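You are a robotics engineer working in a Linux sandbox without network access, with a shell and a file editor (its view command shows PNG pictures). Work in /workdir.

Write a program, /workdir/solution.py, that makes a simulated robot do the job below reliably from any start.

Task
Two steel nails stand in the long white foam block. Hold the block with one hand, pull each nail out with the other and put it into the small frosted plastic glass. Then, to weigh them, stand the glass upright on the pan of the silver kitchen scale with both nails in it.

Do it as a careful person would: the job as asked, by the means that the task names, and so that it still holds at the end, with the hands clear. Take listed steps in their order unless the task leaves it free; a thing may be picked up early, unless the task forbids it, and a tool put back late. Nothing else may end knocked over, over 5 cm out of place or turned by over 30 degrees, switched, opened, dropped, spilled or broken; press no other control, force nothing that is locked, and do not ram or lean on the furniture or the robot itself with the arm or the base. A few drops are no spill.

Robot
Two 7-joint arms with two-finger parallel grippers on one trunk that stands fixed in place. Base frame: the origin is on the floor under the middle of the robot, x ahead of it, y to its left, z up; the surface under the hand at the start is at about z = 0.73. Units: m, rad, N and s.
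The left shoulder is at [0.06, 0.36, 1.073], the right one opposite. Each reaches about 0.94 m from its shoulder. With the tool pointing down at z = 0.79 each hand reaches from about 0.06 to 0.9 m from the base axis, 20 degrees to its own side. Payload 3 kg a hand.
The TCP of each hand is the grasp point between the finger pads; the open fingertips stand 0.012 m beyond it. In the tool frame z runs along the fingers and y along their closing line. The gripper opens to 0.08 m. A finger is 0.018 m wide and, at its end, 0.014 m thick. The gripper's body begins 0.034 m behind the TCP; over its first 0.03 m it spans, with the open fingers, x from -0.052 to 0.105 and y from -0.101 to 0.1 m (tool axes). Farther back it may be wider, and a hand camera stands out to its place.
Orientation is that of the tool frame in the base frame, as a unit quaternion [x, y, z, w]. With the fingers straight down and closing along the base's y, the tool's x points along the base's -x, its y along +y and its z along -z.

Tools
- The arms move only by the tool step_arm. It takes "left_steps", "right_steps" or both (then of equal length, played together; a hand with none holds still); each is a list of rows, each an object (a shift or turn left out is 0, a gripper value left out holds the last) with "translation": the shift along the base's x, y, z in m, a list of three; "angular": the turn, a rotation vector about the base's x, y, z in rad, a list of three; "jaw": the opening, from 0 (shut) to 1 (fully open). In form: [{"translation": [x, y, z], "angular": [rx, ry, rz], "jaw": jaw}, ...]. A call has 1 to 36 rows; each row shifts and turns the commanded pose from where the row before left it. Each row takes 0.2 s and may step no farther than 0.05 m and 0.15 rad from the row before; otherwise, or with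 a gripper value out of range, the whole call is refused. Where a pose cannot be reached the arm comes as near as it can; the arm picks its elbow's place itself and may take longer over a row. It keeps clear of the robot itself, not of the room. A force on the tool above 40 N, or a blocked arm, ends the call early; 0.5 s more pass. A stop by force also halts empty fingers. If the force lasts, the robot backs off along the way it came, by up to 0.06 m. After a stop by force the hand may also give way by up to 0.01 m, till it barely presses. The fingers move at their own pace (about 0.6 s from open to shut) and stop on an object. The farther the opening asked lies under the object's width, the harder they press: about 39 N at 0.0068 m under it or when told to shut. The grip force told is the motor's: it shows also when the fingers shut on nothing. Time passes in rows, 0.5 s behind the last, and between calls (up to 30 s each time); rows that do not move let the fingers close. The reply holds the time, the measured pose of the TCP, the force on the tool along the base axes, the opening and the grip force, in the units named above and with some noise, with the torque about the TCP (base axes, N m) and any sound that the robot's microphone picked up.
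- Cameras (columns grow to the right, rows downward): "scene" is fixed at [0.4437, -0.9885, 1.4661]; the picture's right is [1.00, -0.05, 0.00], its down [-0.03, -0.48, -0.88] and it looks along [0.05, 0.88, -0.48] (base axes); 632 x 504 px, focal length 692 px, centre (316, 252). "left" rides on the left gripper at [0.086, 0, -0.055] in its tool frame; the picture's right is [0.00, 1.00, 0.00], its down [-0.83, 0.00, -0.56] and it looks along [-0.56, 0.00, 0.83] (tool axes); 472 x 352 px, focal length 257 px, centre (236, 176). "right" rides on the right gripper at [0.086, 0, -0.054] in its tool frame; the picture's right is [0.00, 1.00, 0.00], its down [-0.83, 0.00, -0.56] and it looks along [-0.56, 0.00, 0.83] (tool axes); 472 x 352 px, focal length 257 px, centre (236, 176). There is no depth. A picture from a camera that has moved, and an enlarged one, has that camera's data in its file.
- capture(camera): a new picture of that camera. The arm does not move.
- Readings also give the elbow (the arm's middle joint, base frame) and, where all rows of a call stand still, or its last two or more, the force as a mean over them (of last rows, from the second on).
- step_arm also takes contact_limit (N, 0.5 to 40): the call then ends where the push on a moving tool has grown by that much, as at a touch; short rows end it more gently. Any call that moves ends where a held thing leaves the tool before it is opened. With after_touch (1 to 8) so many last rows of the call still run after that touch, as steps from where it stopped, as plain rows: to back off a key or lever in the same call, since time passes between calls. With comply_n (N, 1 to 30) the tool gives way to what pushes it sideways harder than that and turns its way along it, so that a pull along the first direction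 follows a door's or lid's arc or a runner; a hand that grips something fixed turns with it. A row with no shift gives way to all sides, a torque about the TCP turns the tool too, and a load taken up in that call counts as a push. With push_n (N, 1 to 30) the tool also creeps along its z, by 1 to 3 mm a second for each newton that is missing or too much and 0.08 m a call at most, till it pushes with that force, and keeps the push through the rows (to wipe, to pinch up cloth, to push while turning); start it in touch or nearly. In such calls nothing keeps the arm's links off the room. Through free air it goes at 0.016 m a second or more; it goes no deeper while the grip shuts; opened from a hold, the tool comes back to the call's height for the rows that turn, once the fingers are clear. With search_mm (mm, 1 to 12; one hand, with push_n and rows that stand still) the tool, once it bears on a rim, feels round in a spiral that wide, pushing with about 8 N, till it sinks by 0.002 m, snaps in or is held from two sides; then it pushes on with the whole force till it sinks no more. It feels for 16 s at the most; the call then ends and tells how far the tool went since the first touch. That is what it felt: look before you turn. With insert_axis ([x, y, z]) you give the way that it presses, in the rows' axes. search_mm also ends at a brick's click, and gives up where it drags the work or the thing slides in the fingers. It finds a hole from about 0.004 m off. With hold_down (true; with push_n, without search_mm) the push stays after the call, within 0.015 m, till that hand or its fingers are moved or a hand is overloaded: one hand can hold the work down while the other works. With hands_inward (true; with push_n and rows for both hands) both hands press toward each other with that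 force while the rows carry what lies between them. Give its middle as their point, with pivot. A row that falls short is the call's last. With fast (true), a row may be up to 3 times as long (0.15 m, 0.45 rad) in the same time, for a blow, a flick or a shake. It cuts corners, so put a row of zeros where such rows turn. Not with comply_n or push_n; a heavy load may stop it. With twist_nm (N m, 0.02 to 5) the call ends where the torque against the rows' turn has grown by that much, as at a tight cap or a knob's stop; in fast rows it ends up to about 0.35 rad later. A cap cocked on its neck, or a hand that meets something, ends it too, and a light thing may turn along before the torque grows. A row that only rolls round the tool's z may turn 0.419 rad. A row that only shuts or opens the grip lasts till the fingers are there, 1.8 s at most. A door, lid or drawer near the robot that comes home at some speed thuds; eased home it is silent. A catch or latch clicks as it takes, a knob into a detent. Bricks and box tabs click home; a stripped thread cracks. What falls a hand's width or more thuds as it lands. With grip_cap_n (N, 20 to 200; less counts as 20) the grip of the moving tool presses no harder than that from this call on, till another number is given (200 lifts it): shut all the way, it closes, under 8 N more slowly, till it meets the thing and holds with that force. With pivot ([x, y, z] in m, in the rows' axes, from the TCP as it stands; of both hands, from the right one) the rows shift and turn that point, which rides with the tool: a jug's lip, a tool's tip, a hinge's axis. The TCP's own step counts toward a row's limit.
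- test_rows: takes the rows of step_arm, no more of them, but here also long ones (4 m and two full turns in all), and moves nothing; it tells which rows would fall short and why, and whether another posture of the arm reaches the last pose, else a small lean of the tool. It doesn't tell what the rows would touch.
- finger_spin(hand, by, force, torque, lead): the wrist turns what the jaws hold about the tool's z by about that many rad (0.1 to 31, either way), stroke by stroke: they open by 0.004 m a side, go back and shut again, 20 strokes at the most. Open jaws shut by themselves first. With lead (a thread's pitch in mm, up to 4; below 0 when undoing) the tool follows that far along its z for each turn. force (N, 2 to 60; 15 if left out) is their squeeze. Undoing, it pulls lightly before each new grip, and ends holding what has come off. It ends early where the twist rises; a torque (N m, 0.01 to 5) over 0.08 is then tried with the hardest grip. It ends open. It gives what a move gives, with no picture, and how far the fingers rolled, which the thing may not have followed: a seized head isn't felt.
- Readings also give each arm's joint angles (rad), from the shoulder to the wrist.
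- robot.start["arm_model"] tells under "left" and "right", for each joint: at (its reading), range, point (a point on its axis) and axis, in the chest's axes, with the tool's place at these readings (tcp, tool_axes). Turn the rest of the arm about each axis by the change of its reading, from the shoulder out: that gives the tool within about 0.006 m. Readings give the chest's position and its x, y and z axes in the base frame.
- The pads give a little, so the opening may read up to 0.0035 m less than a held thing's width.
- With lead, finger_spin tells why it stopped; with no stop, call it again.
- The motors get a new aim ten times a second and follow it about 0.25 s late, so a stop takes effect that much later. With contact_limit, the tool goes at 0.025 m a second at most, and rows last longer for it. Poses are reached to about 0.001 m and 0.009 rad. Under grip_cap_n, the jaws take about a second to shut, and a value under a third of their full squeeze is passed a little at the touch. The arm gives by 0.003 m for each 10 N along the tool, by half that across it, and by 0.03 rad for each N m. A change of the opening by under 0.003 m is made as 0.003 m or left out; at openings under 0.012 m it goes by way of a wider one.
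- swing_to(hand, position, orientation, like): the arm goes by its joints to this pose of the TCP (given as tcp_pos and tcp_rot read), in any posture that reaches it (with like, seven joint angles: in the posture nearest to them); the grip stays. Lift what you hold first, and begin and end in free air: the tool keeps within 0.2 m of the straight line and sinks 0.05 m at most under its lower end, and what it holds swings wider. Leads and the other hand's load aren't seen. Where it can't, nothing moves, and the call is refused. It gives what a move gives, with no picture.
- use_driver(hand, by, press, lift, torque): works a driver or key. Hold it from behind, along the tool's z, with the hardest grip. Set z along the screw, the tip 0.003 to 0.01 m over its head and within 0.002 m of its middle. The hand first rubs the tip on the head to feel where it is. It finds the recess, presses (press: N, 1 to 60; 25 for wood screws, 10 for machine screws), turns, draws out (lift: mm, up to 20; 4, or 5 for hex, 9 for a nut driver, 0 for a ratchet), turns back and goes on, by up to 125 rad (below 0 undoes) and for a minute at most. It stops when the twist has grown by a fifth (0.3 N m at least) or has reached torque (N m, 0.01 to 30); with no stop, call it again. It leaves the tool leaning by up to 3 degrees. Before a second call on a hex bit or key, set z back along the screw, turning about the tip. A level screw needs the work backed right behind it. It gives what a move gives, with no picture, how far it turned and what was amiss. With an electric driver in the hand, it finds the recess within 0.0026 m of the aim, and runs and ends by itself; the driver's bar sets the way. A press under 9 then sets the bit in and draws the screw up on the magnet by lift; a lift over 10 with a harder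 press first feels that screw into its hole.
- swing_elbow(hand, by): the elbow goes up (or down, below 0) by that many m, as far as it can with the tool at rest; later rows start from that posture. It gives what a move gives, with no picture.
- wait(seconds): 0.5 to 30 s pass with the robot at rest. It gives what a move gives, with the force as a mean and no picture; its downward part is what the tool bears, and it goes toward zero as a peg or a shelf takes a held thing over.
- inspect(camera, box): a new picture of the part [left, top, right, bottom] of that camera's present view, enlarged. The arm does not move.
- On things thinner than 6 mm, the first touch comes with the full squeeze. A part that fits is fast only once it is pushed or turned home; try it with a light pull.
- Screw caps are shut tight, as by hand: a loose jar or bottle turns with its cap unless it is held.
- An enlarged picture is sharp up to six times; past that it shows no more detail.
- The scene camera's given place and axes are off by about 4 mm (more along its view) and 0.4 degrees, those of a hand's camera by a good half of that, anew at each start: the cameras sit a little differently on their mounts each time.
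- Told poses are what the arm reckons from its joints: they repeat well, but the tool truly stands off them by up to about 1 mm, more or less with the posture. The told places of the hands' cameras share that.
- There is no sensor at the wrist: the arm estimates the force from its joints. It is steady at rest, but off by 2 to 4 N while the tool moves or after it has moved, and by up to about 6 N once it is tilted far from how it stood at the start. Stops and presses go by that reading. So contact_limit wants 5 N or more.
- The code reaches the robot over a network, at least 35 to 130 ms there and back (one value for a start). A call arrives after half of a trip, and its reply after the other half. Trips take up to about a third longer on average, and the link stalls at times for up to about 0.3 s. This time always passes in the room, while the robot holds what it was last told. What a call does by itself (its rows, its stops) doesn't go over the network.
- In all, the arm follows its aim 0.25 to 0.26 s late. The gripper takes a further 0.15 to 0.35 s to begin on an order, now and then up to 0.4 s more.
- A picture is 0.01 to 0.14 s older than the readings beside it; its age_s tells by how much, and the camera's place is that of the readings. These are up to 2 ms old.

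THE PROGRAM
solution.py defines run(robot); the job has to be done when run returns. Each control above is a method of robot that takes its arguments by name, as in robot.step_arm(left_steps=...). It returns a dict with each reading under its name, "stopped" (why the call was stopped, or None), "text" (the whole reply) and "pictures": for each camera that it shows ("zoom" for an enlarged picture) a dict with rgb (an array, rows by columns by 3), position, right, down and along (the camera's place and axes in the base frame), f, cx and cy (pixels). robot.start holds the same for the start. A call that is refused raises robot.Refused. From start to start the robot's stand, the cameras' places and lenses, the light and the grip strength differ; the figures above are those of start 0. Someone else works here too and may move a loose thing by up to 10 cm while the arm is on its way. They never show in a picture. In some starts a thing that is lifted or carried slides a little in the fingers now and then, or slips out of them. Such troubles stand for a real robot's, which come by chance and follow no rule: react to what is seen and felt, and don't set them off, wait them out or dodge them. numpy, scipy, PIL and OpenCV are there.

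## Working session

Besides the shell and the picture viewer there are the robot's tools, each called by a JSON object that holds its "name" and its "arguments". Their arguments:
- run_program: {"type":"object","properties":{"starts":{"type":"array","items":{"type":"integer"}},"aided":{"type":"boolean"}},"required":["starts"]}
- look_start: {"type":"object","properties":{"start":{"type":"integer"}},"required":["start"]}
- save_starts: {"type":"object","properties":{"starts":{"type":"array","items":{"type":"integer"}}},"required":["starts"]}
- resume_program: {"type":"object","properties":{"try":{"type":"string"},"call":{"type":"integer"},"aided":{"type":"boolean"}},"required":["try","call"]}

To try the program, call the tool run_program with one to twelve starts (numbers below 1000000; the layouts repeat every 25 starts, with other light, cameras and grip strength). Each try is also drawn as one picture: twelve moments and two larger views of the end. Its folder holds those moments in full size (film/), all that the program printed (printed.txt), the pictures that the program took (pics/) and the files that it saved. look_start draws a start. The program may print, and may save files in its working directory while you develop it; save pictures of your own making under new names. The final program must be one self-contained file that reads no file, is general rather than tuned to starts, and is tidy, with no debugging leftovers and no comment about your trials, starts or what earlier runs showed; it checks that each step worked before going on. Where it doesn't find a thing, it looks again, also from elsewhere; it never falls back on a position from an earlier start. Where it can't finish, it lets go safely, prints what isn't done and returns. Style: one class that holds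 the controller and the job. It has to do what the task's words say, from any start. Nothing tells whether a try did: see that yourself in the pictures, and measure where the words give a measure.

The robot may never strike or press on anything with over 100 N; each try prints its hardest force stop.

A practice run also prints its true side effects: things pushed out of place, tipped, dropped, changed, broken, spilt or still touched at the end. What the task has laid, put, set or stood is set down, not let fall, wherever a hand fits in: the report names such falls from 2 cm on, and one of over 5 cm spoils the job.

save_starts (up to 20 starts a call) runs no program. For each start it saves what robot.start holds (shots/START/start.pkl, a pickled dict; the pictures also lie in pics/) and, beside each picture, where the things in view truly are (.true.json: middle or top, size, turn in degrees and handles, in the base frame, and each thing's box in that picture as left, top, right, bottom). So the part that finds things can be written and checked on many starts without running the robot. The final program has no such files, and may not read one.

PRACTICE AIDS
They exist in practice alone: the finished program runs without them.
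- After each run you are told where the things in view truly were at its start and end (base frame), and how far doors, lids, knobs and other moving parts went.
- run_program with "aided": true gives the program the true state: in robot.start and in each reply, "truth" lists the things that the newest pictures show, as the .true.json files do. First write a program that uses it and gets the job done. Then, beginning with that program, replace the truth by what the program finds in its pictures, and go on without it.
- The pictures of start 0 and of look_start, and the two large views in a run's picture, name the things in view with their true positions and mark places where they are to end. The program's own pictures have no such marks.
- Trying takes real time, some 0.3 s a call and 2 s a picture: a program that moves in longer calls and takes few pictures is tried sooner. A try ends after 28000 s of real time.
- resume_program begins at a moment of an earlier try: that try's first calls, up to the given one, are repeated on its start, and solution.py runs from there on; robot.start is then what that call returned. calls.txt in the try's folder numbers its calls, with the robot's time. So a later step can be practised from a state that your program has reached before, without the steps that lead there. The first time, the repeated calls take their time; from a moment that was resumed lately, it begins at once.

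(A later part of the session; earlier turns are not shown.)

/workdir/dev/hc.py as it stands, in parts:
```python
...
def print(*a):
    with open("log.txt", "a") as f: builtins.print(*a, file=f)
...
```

View /workdir/final_037_closeups.png

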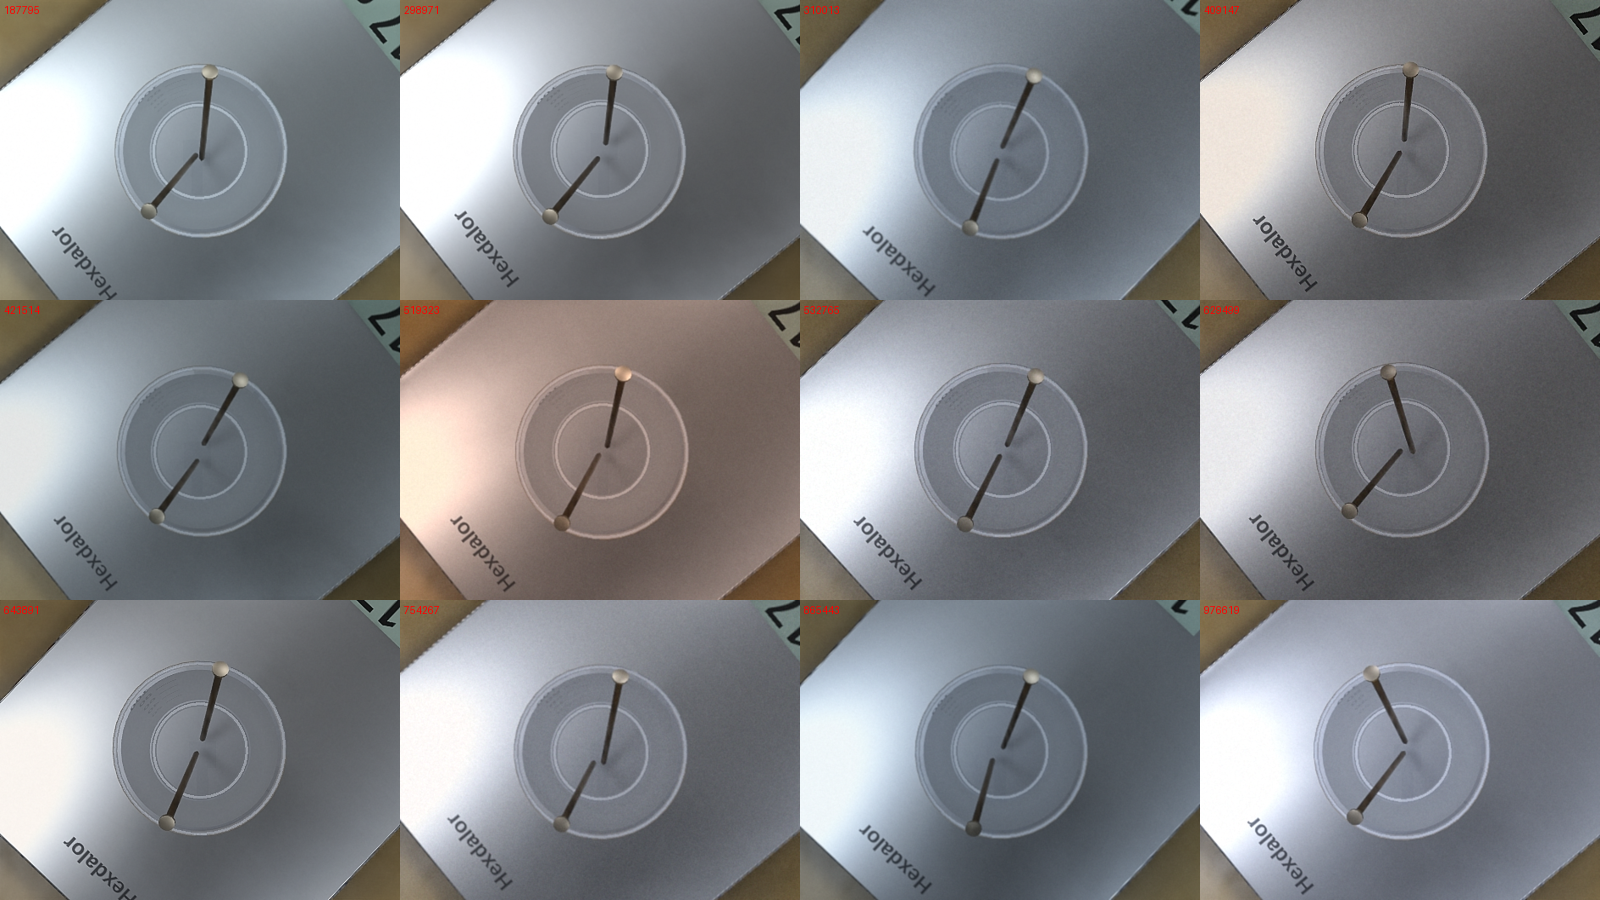

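```bash
cd /workdir && for s in 187795 519323 629499; do echo "== $s"; awk '{printf "%s:%s:%s ", $1,$2,substr($4,1,4)}' runs/037_start$s/calls.txt | fold -w 200; echo; done
```

```text
== 187795
1:1.0:step 2:1.1:test 3:2.3:step 4:2.4:capt 5:2.6:capt 6:3.0:test 7:5.6:step 8:5.7:capt 9:8.0:step 10:9.2:step 11:9.3:capt 12:12.2:step 13:12.3:capt 14:14.3:step 15:16.1:step 16:20.3:step 17:20.4:test
 18:22.1:step 19:22.2:capt 20:25.0:step 21:26.8:step 22:28.4:step 23:29.9:step 24:30.0:test 25:31.7:step 26:31.8:capt 27:33.3:step 28:33.4:capt 29:34.5:step 30:36.3:step 31:38.0:step 32:39.2:step 33:3
9.3:capt 34:39.5:capt 35:39.6:insp 36:40.0:test 37:41.7:step 38:41.8:capt 39:44.3:step 40:46.1:step 41:47.5:step 42:48.9:step 43:49.0:test 44:50.5:step 45:50.6:capt 46:52.2:step 47:52.3:capt 48:53.4:s
tep 49:55.2:step 50:56.8:step 51:58.3:step 52:58.4:capt 53:58.6:capt 54:58.8:insp 55:60.9:step 56:61.9:step 57:63.3:step 58:65.9:step 59:66.0:test 60:69.2:step 61:69.3:capt 62:69.5:test 63:71.2:step 6
4:71.3:capt 65:71.5:test 66:73.9:step 67:74.0:capt 68:76.4:step 69:76.5:capt 70:79.2:step 71:80.8:step 72:82.6:step 73:82.7:test 74:83.7:step 75:83.8:capt 76:85.2:step 77:89.4:step 78:89.5:capt 79:91.
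6:step 80:93.5:step 81:95.1:step 82:97.5:step 83:97.6:capt 84:98.0:capt 85:98.1:insp 86:98.5:capt 87:101.2:step 
== 519323
1:1.2:step 2:1.2:test 3:2.2:step 4:2.2:capt 5:2.4:capt 6:2.7:test 7:5.3:step 8:5.3:capt 9:7.6:step 10:8.9:step 11:9.0:capt 12:11.8:step 13:11.9:capt 14:13.6:step 15:15.1:step 16:19.3:step 17:19.3:test
 18:20.9:step 19:20.9:capt 20:23.3:step 21:25.1:step 22:26.6:step 23:28.0:step 24:28.1:test 25:29.6:step 26:29.6:capt 27:31.1:step 28:31.1:capt 29:32.1:step 30:33.7:step 31:35.3:step 32:36.9:step 33:3
7.0:capt 34:37.1:capt 35:37.2:insp 36:37.5:test 37:39.1:step 38:39.2:capt 39:41.6:step 40:43.4:step 41:44.9:step 42:45.9:step 43:47.0:step 44:48.3:step 45:49.7:step 46:51.0:step 47:51.1:test 48:52.6:s
tep 49:52.7:capt 50:54.1:step 51:54.1:capt 52:55.6:step 53:57.3:step 54:58.9:step 55:60.0:step 56:60.1:capt 57:60.2:capt 58:60.3:insp 59:62.5:step 60:63.5:step 61:64.8:step 62:67.5:step 63:67.5:test 6
4:70.5:step 65:70.5:capt 66:70.7:test 67:72.3:step 68:72.3:capt 69:72.6:test 70:74.9:step 71:74.9:capt 72:77.2:step 73:77.3:capt 74:79.9:step 75:81.7:step 76:83.4:step 77:83.5:test 78:84.4:step 79:84.
5:capt 80:85.8:step 81:89.9:step 82:90.0:capt 83:91.8:step 84:93.6:step 85:95.1:step 86:97.6:step 87:97.7:capt 88:98.0:capt 89:98.0:insp 90:98.3:capt 91:101.0:step 
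== 629499
1:1.9:step 2:2.0:test 3:3.4:step 4:3.5:capt 5:3.7:capt 6:4.0:test 7:6.7:step 8:6.8:capt 9:9.1:step 10:11.0:step 11:11.1:capt 12:14.7:step 13:14.8:capt 14:16.5:step 15:18.3:step 16:22.4:step 17:22.5:te
st 18:24.3:step 19:24.4:capt 20:27.0:step 21:28.8:step 22:30.1:step 23:31.5:step 24:31.6:test 25:33.2:step 26:33.3:capt 27:34.7:step 28:34.8:capt 29:36.1:step 30:37.7:step 31:39.2:step 32:40.4:step 33
:40.5:capt 34:40.7:capt 35:40.8:insp 36:41.1:test 37:42.7:step 38:42.8:capt 39:45.1:step 40:46.9:step 41:48.5:step 42:49.6:step 43:49.7:test 44:51.1:step 45:51.2:capt 46:52.6:step 47:52.7:capt 48:52.9
:test 49:54.5:step 50:56.0:step 51:56.1:capt 52:57.8:step 53:60.0:step 54:61.8:step 55:63.4:step 56:64.8:step 57:64.9:capt 58:65.1:capt 59:65.2:insp 60:67.3:step 61:68.2:step 62:70.4:step 63:73.8:step
 64:73.9:test 65:76.9:step 66:77.0:capt 67:77.2:test 68:78.8:step 69:78.9:capt 70:79.2:test 71:80.9:step 72:81.0:capt 73:82.6:step 74:82.7:capt 75:85.4:step 76:87.2:step 77:88.8:step 78:88.8:test 79:9
0.6:step 80:90.7:capt 81:92.0:step 82:96.9:step 83:97.0:capt 84:98.9:step 85:101.2:step 86:102.8:step 87:105.1:step 88:105.2:capt 89:105.5:capt 90:105.7:insp 91:106.0:capt 92:108.5:step 
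```

View /workdir/runs/037_start629499/film.png

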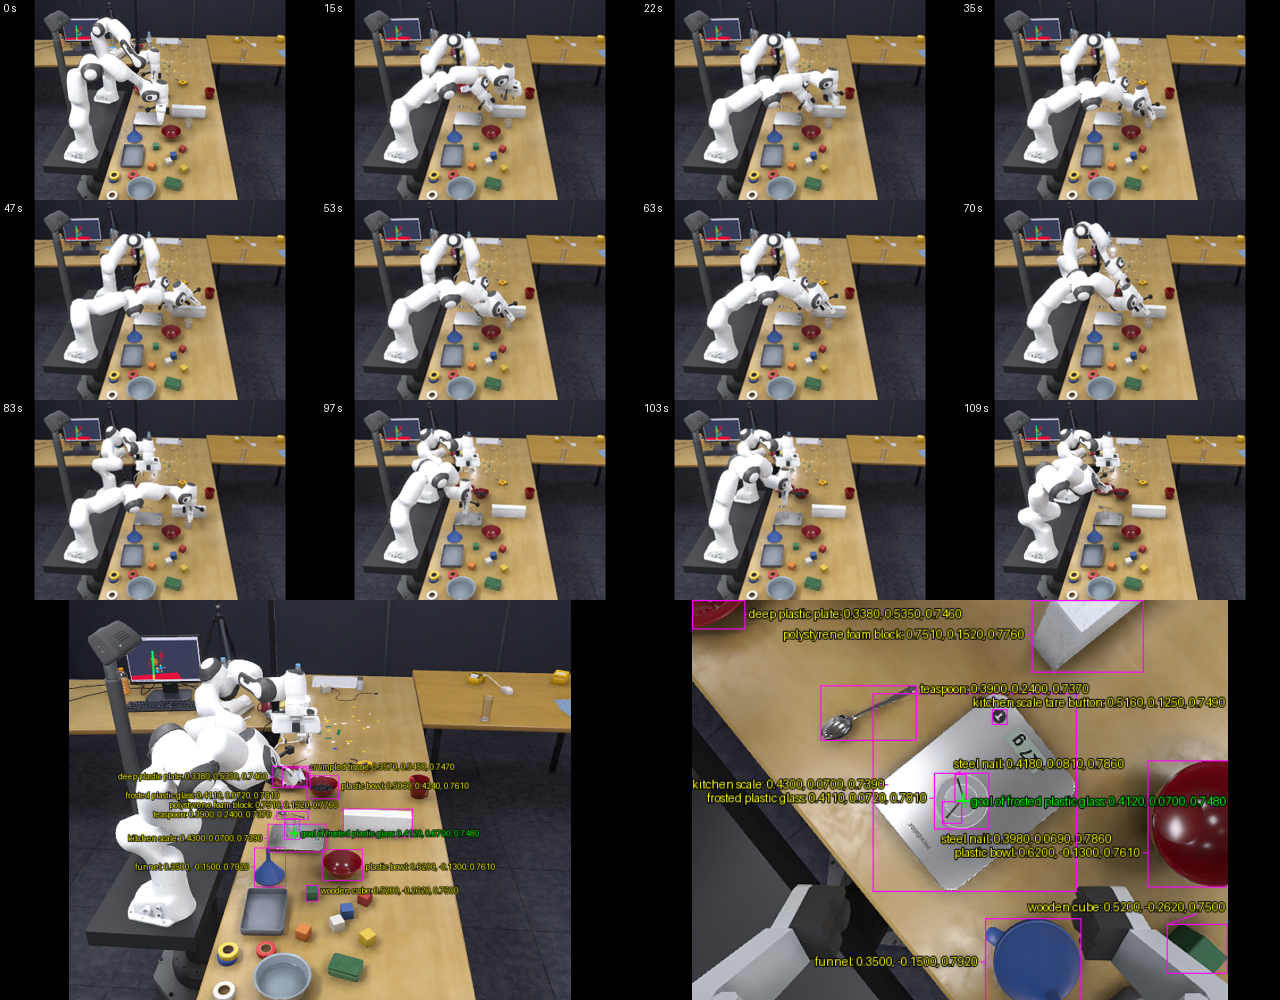

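```bash
cd /workdir && ls runs/037_start629499/pics | grep png | tr '\n' ' ' && python3 - <<'E'
import glob
from PIL import Image, ImageDraw
fs=[f for f in sorted(glob.glob('runs/037_start629499/pics/*right.png'))]
print(fs)
sel=fs[7:13]
sheet=Image.new('RGB',(3*472,2*352))
for i,f in enumerate(sel):
    im=Image.open(f).convert('RGB'); ImageDraw.Draw(im).text((4,4),f.split('/')[-1],fill=(255,0,0)); sheet.paste(im,((i%3)*472,(i//3)*352))
sheet.save('final_037_secondlook.png')
E
```

```text
000_left.png 000_right.png 000_scene.png 004_right.png 005_right.png 009_right.png 012_right.png 015_right.png 022_right.png 030_right.png 033_right.png 039_right.png 040_right.png 041_zoom.png 044_right.png 052_right.png 055_right.png 059_right.png 067_right.png 068_right.png 069_zoom.png 078_left.png 081_right.png 084_right.png 087_right.png 094_left.png 098_left.png 104_right.png 105_right.png 106_zoom.png 107_left.png ['runs/037_start629499/pics/000_right.png', 'runs/037_start629499/pics/004_right.png', 'runs/037_start629499/pics/005_right.png', 'runs/037_start629499/pics/009_right.png', 'runs/037_start629499/pics/012_right.png', 'runs/037_start629499/pics/015_right.png', 'runs/037_start629499/pics/022_right.png', 'runs/037_start629499/pics/030_right.png', 'runs/037_start629499/pics/033_right.png', 'runs/037_start629499/pics/039_right.png', 'runs/037_start629499/pics/040_right.png', 'runs/037_start629499/pics/044_right.png', 'runs/037_start629499/pics/052_right.png', 'runs/037_start629499/pics/055_right.png', 'runs/037_start629499/pics/059_right.png', 'runs/037_start629499/pics/067_right.png', 'runs/037_start629499/pics/068_right.png', 'runs/037_start629499/pics/081_right.png', 'runs/037_start629499/pics/084_right.png', 'runs/037_start629499/pics/087_right.png', 'runs/037_start629499/pics/104_right.png',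 'runs/037_start629499/pics/105_right.png']
```

View /workdir/final_037_secondlook.png

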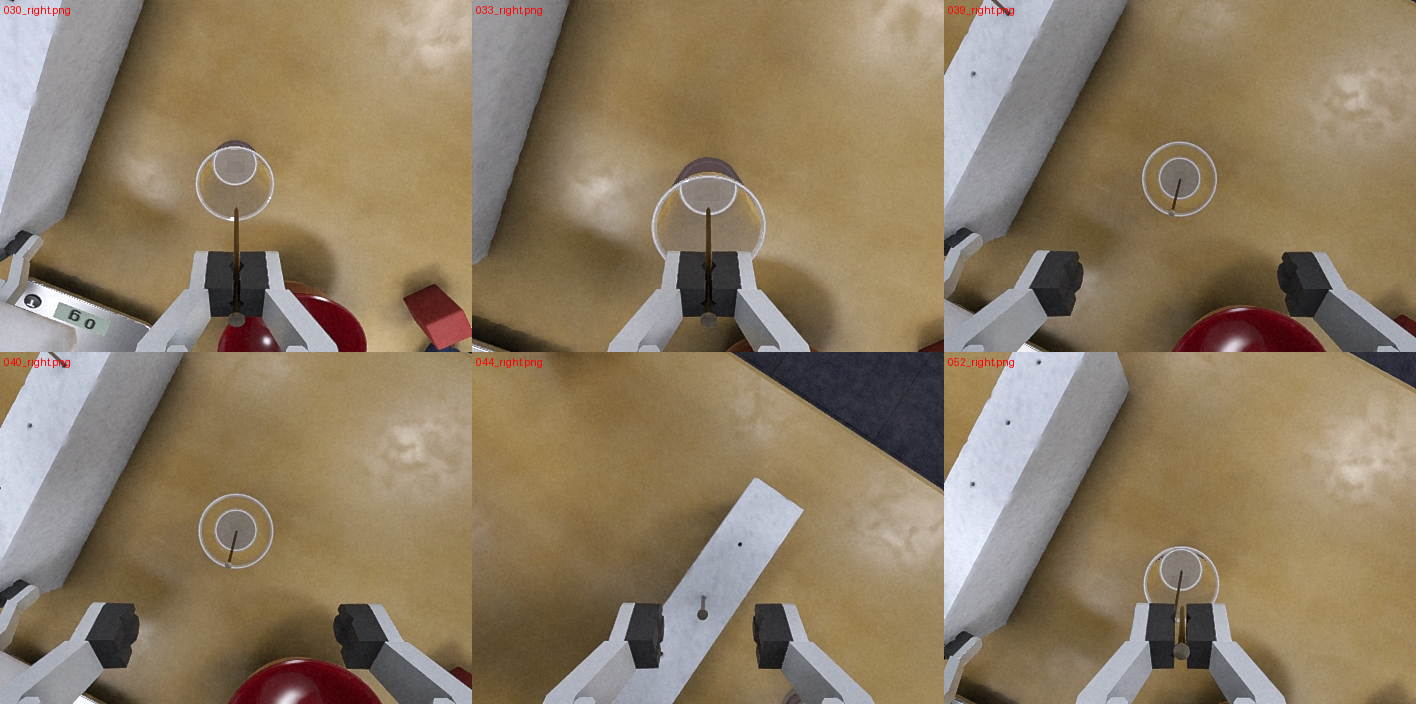

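```bash
cd /workdir && python3 - <<'E'
from PIL import Image, ImageDraw
sel=['055_right','059_right','067_right']
sheet=Image.new('RGB',(3*472,352))
for i,f in enumerate(sel):
    im=Image.open(f'runs/037_start629499/pics/{f}.png').convert('RGB'); ImageDraw.Draw(im).text((4,4),f,fill=(255,0,0)); sheet.paste(im,(i*472,0))
sheet.save('final_037_secondlook_b.png')
E
```

```text
(no output)
```

View /workdir/final_037_secondlook_b.png

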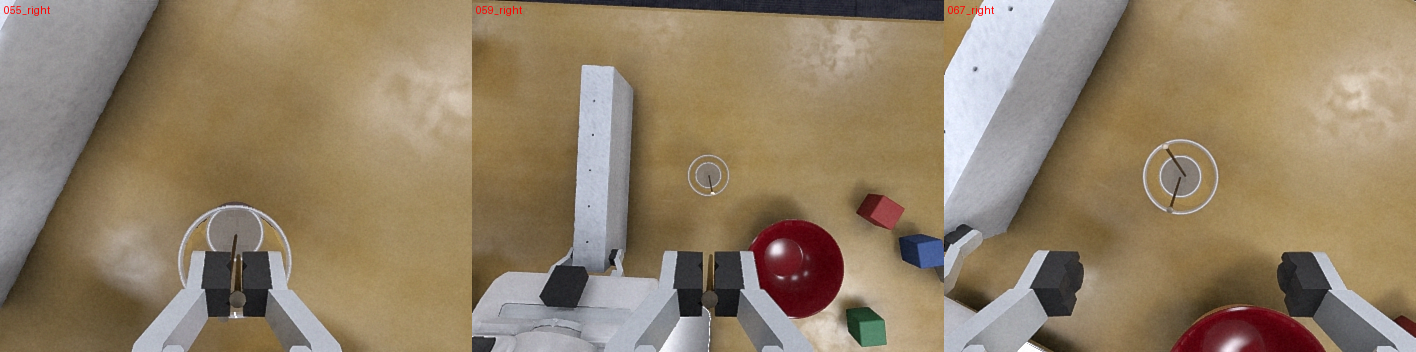

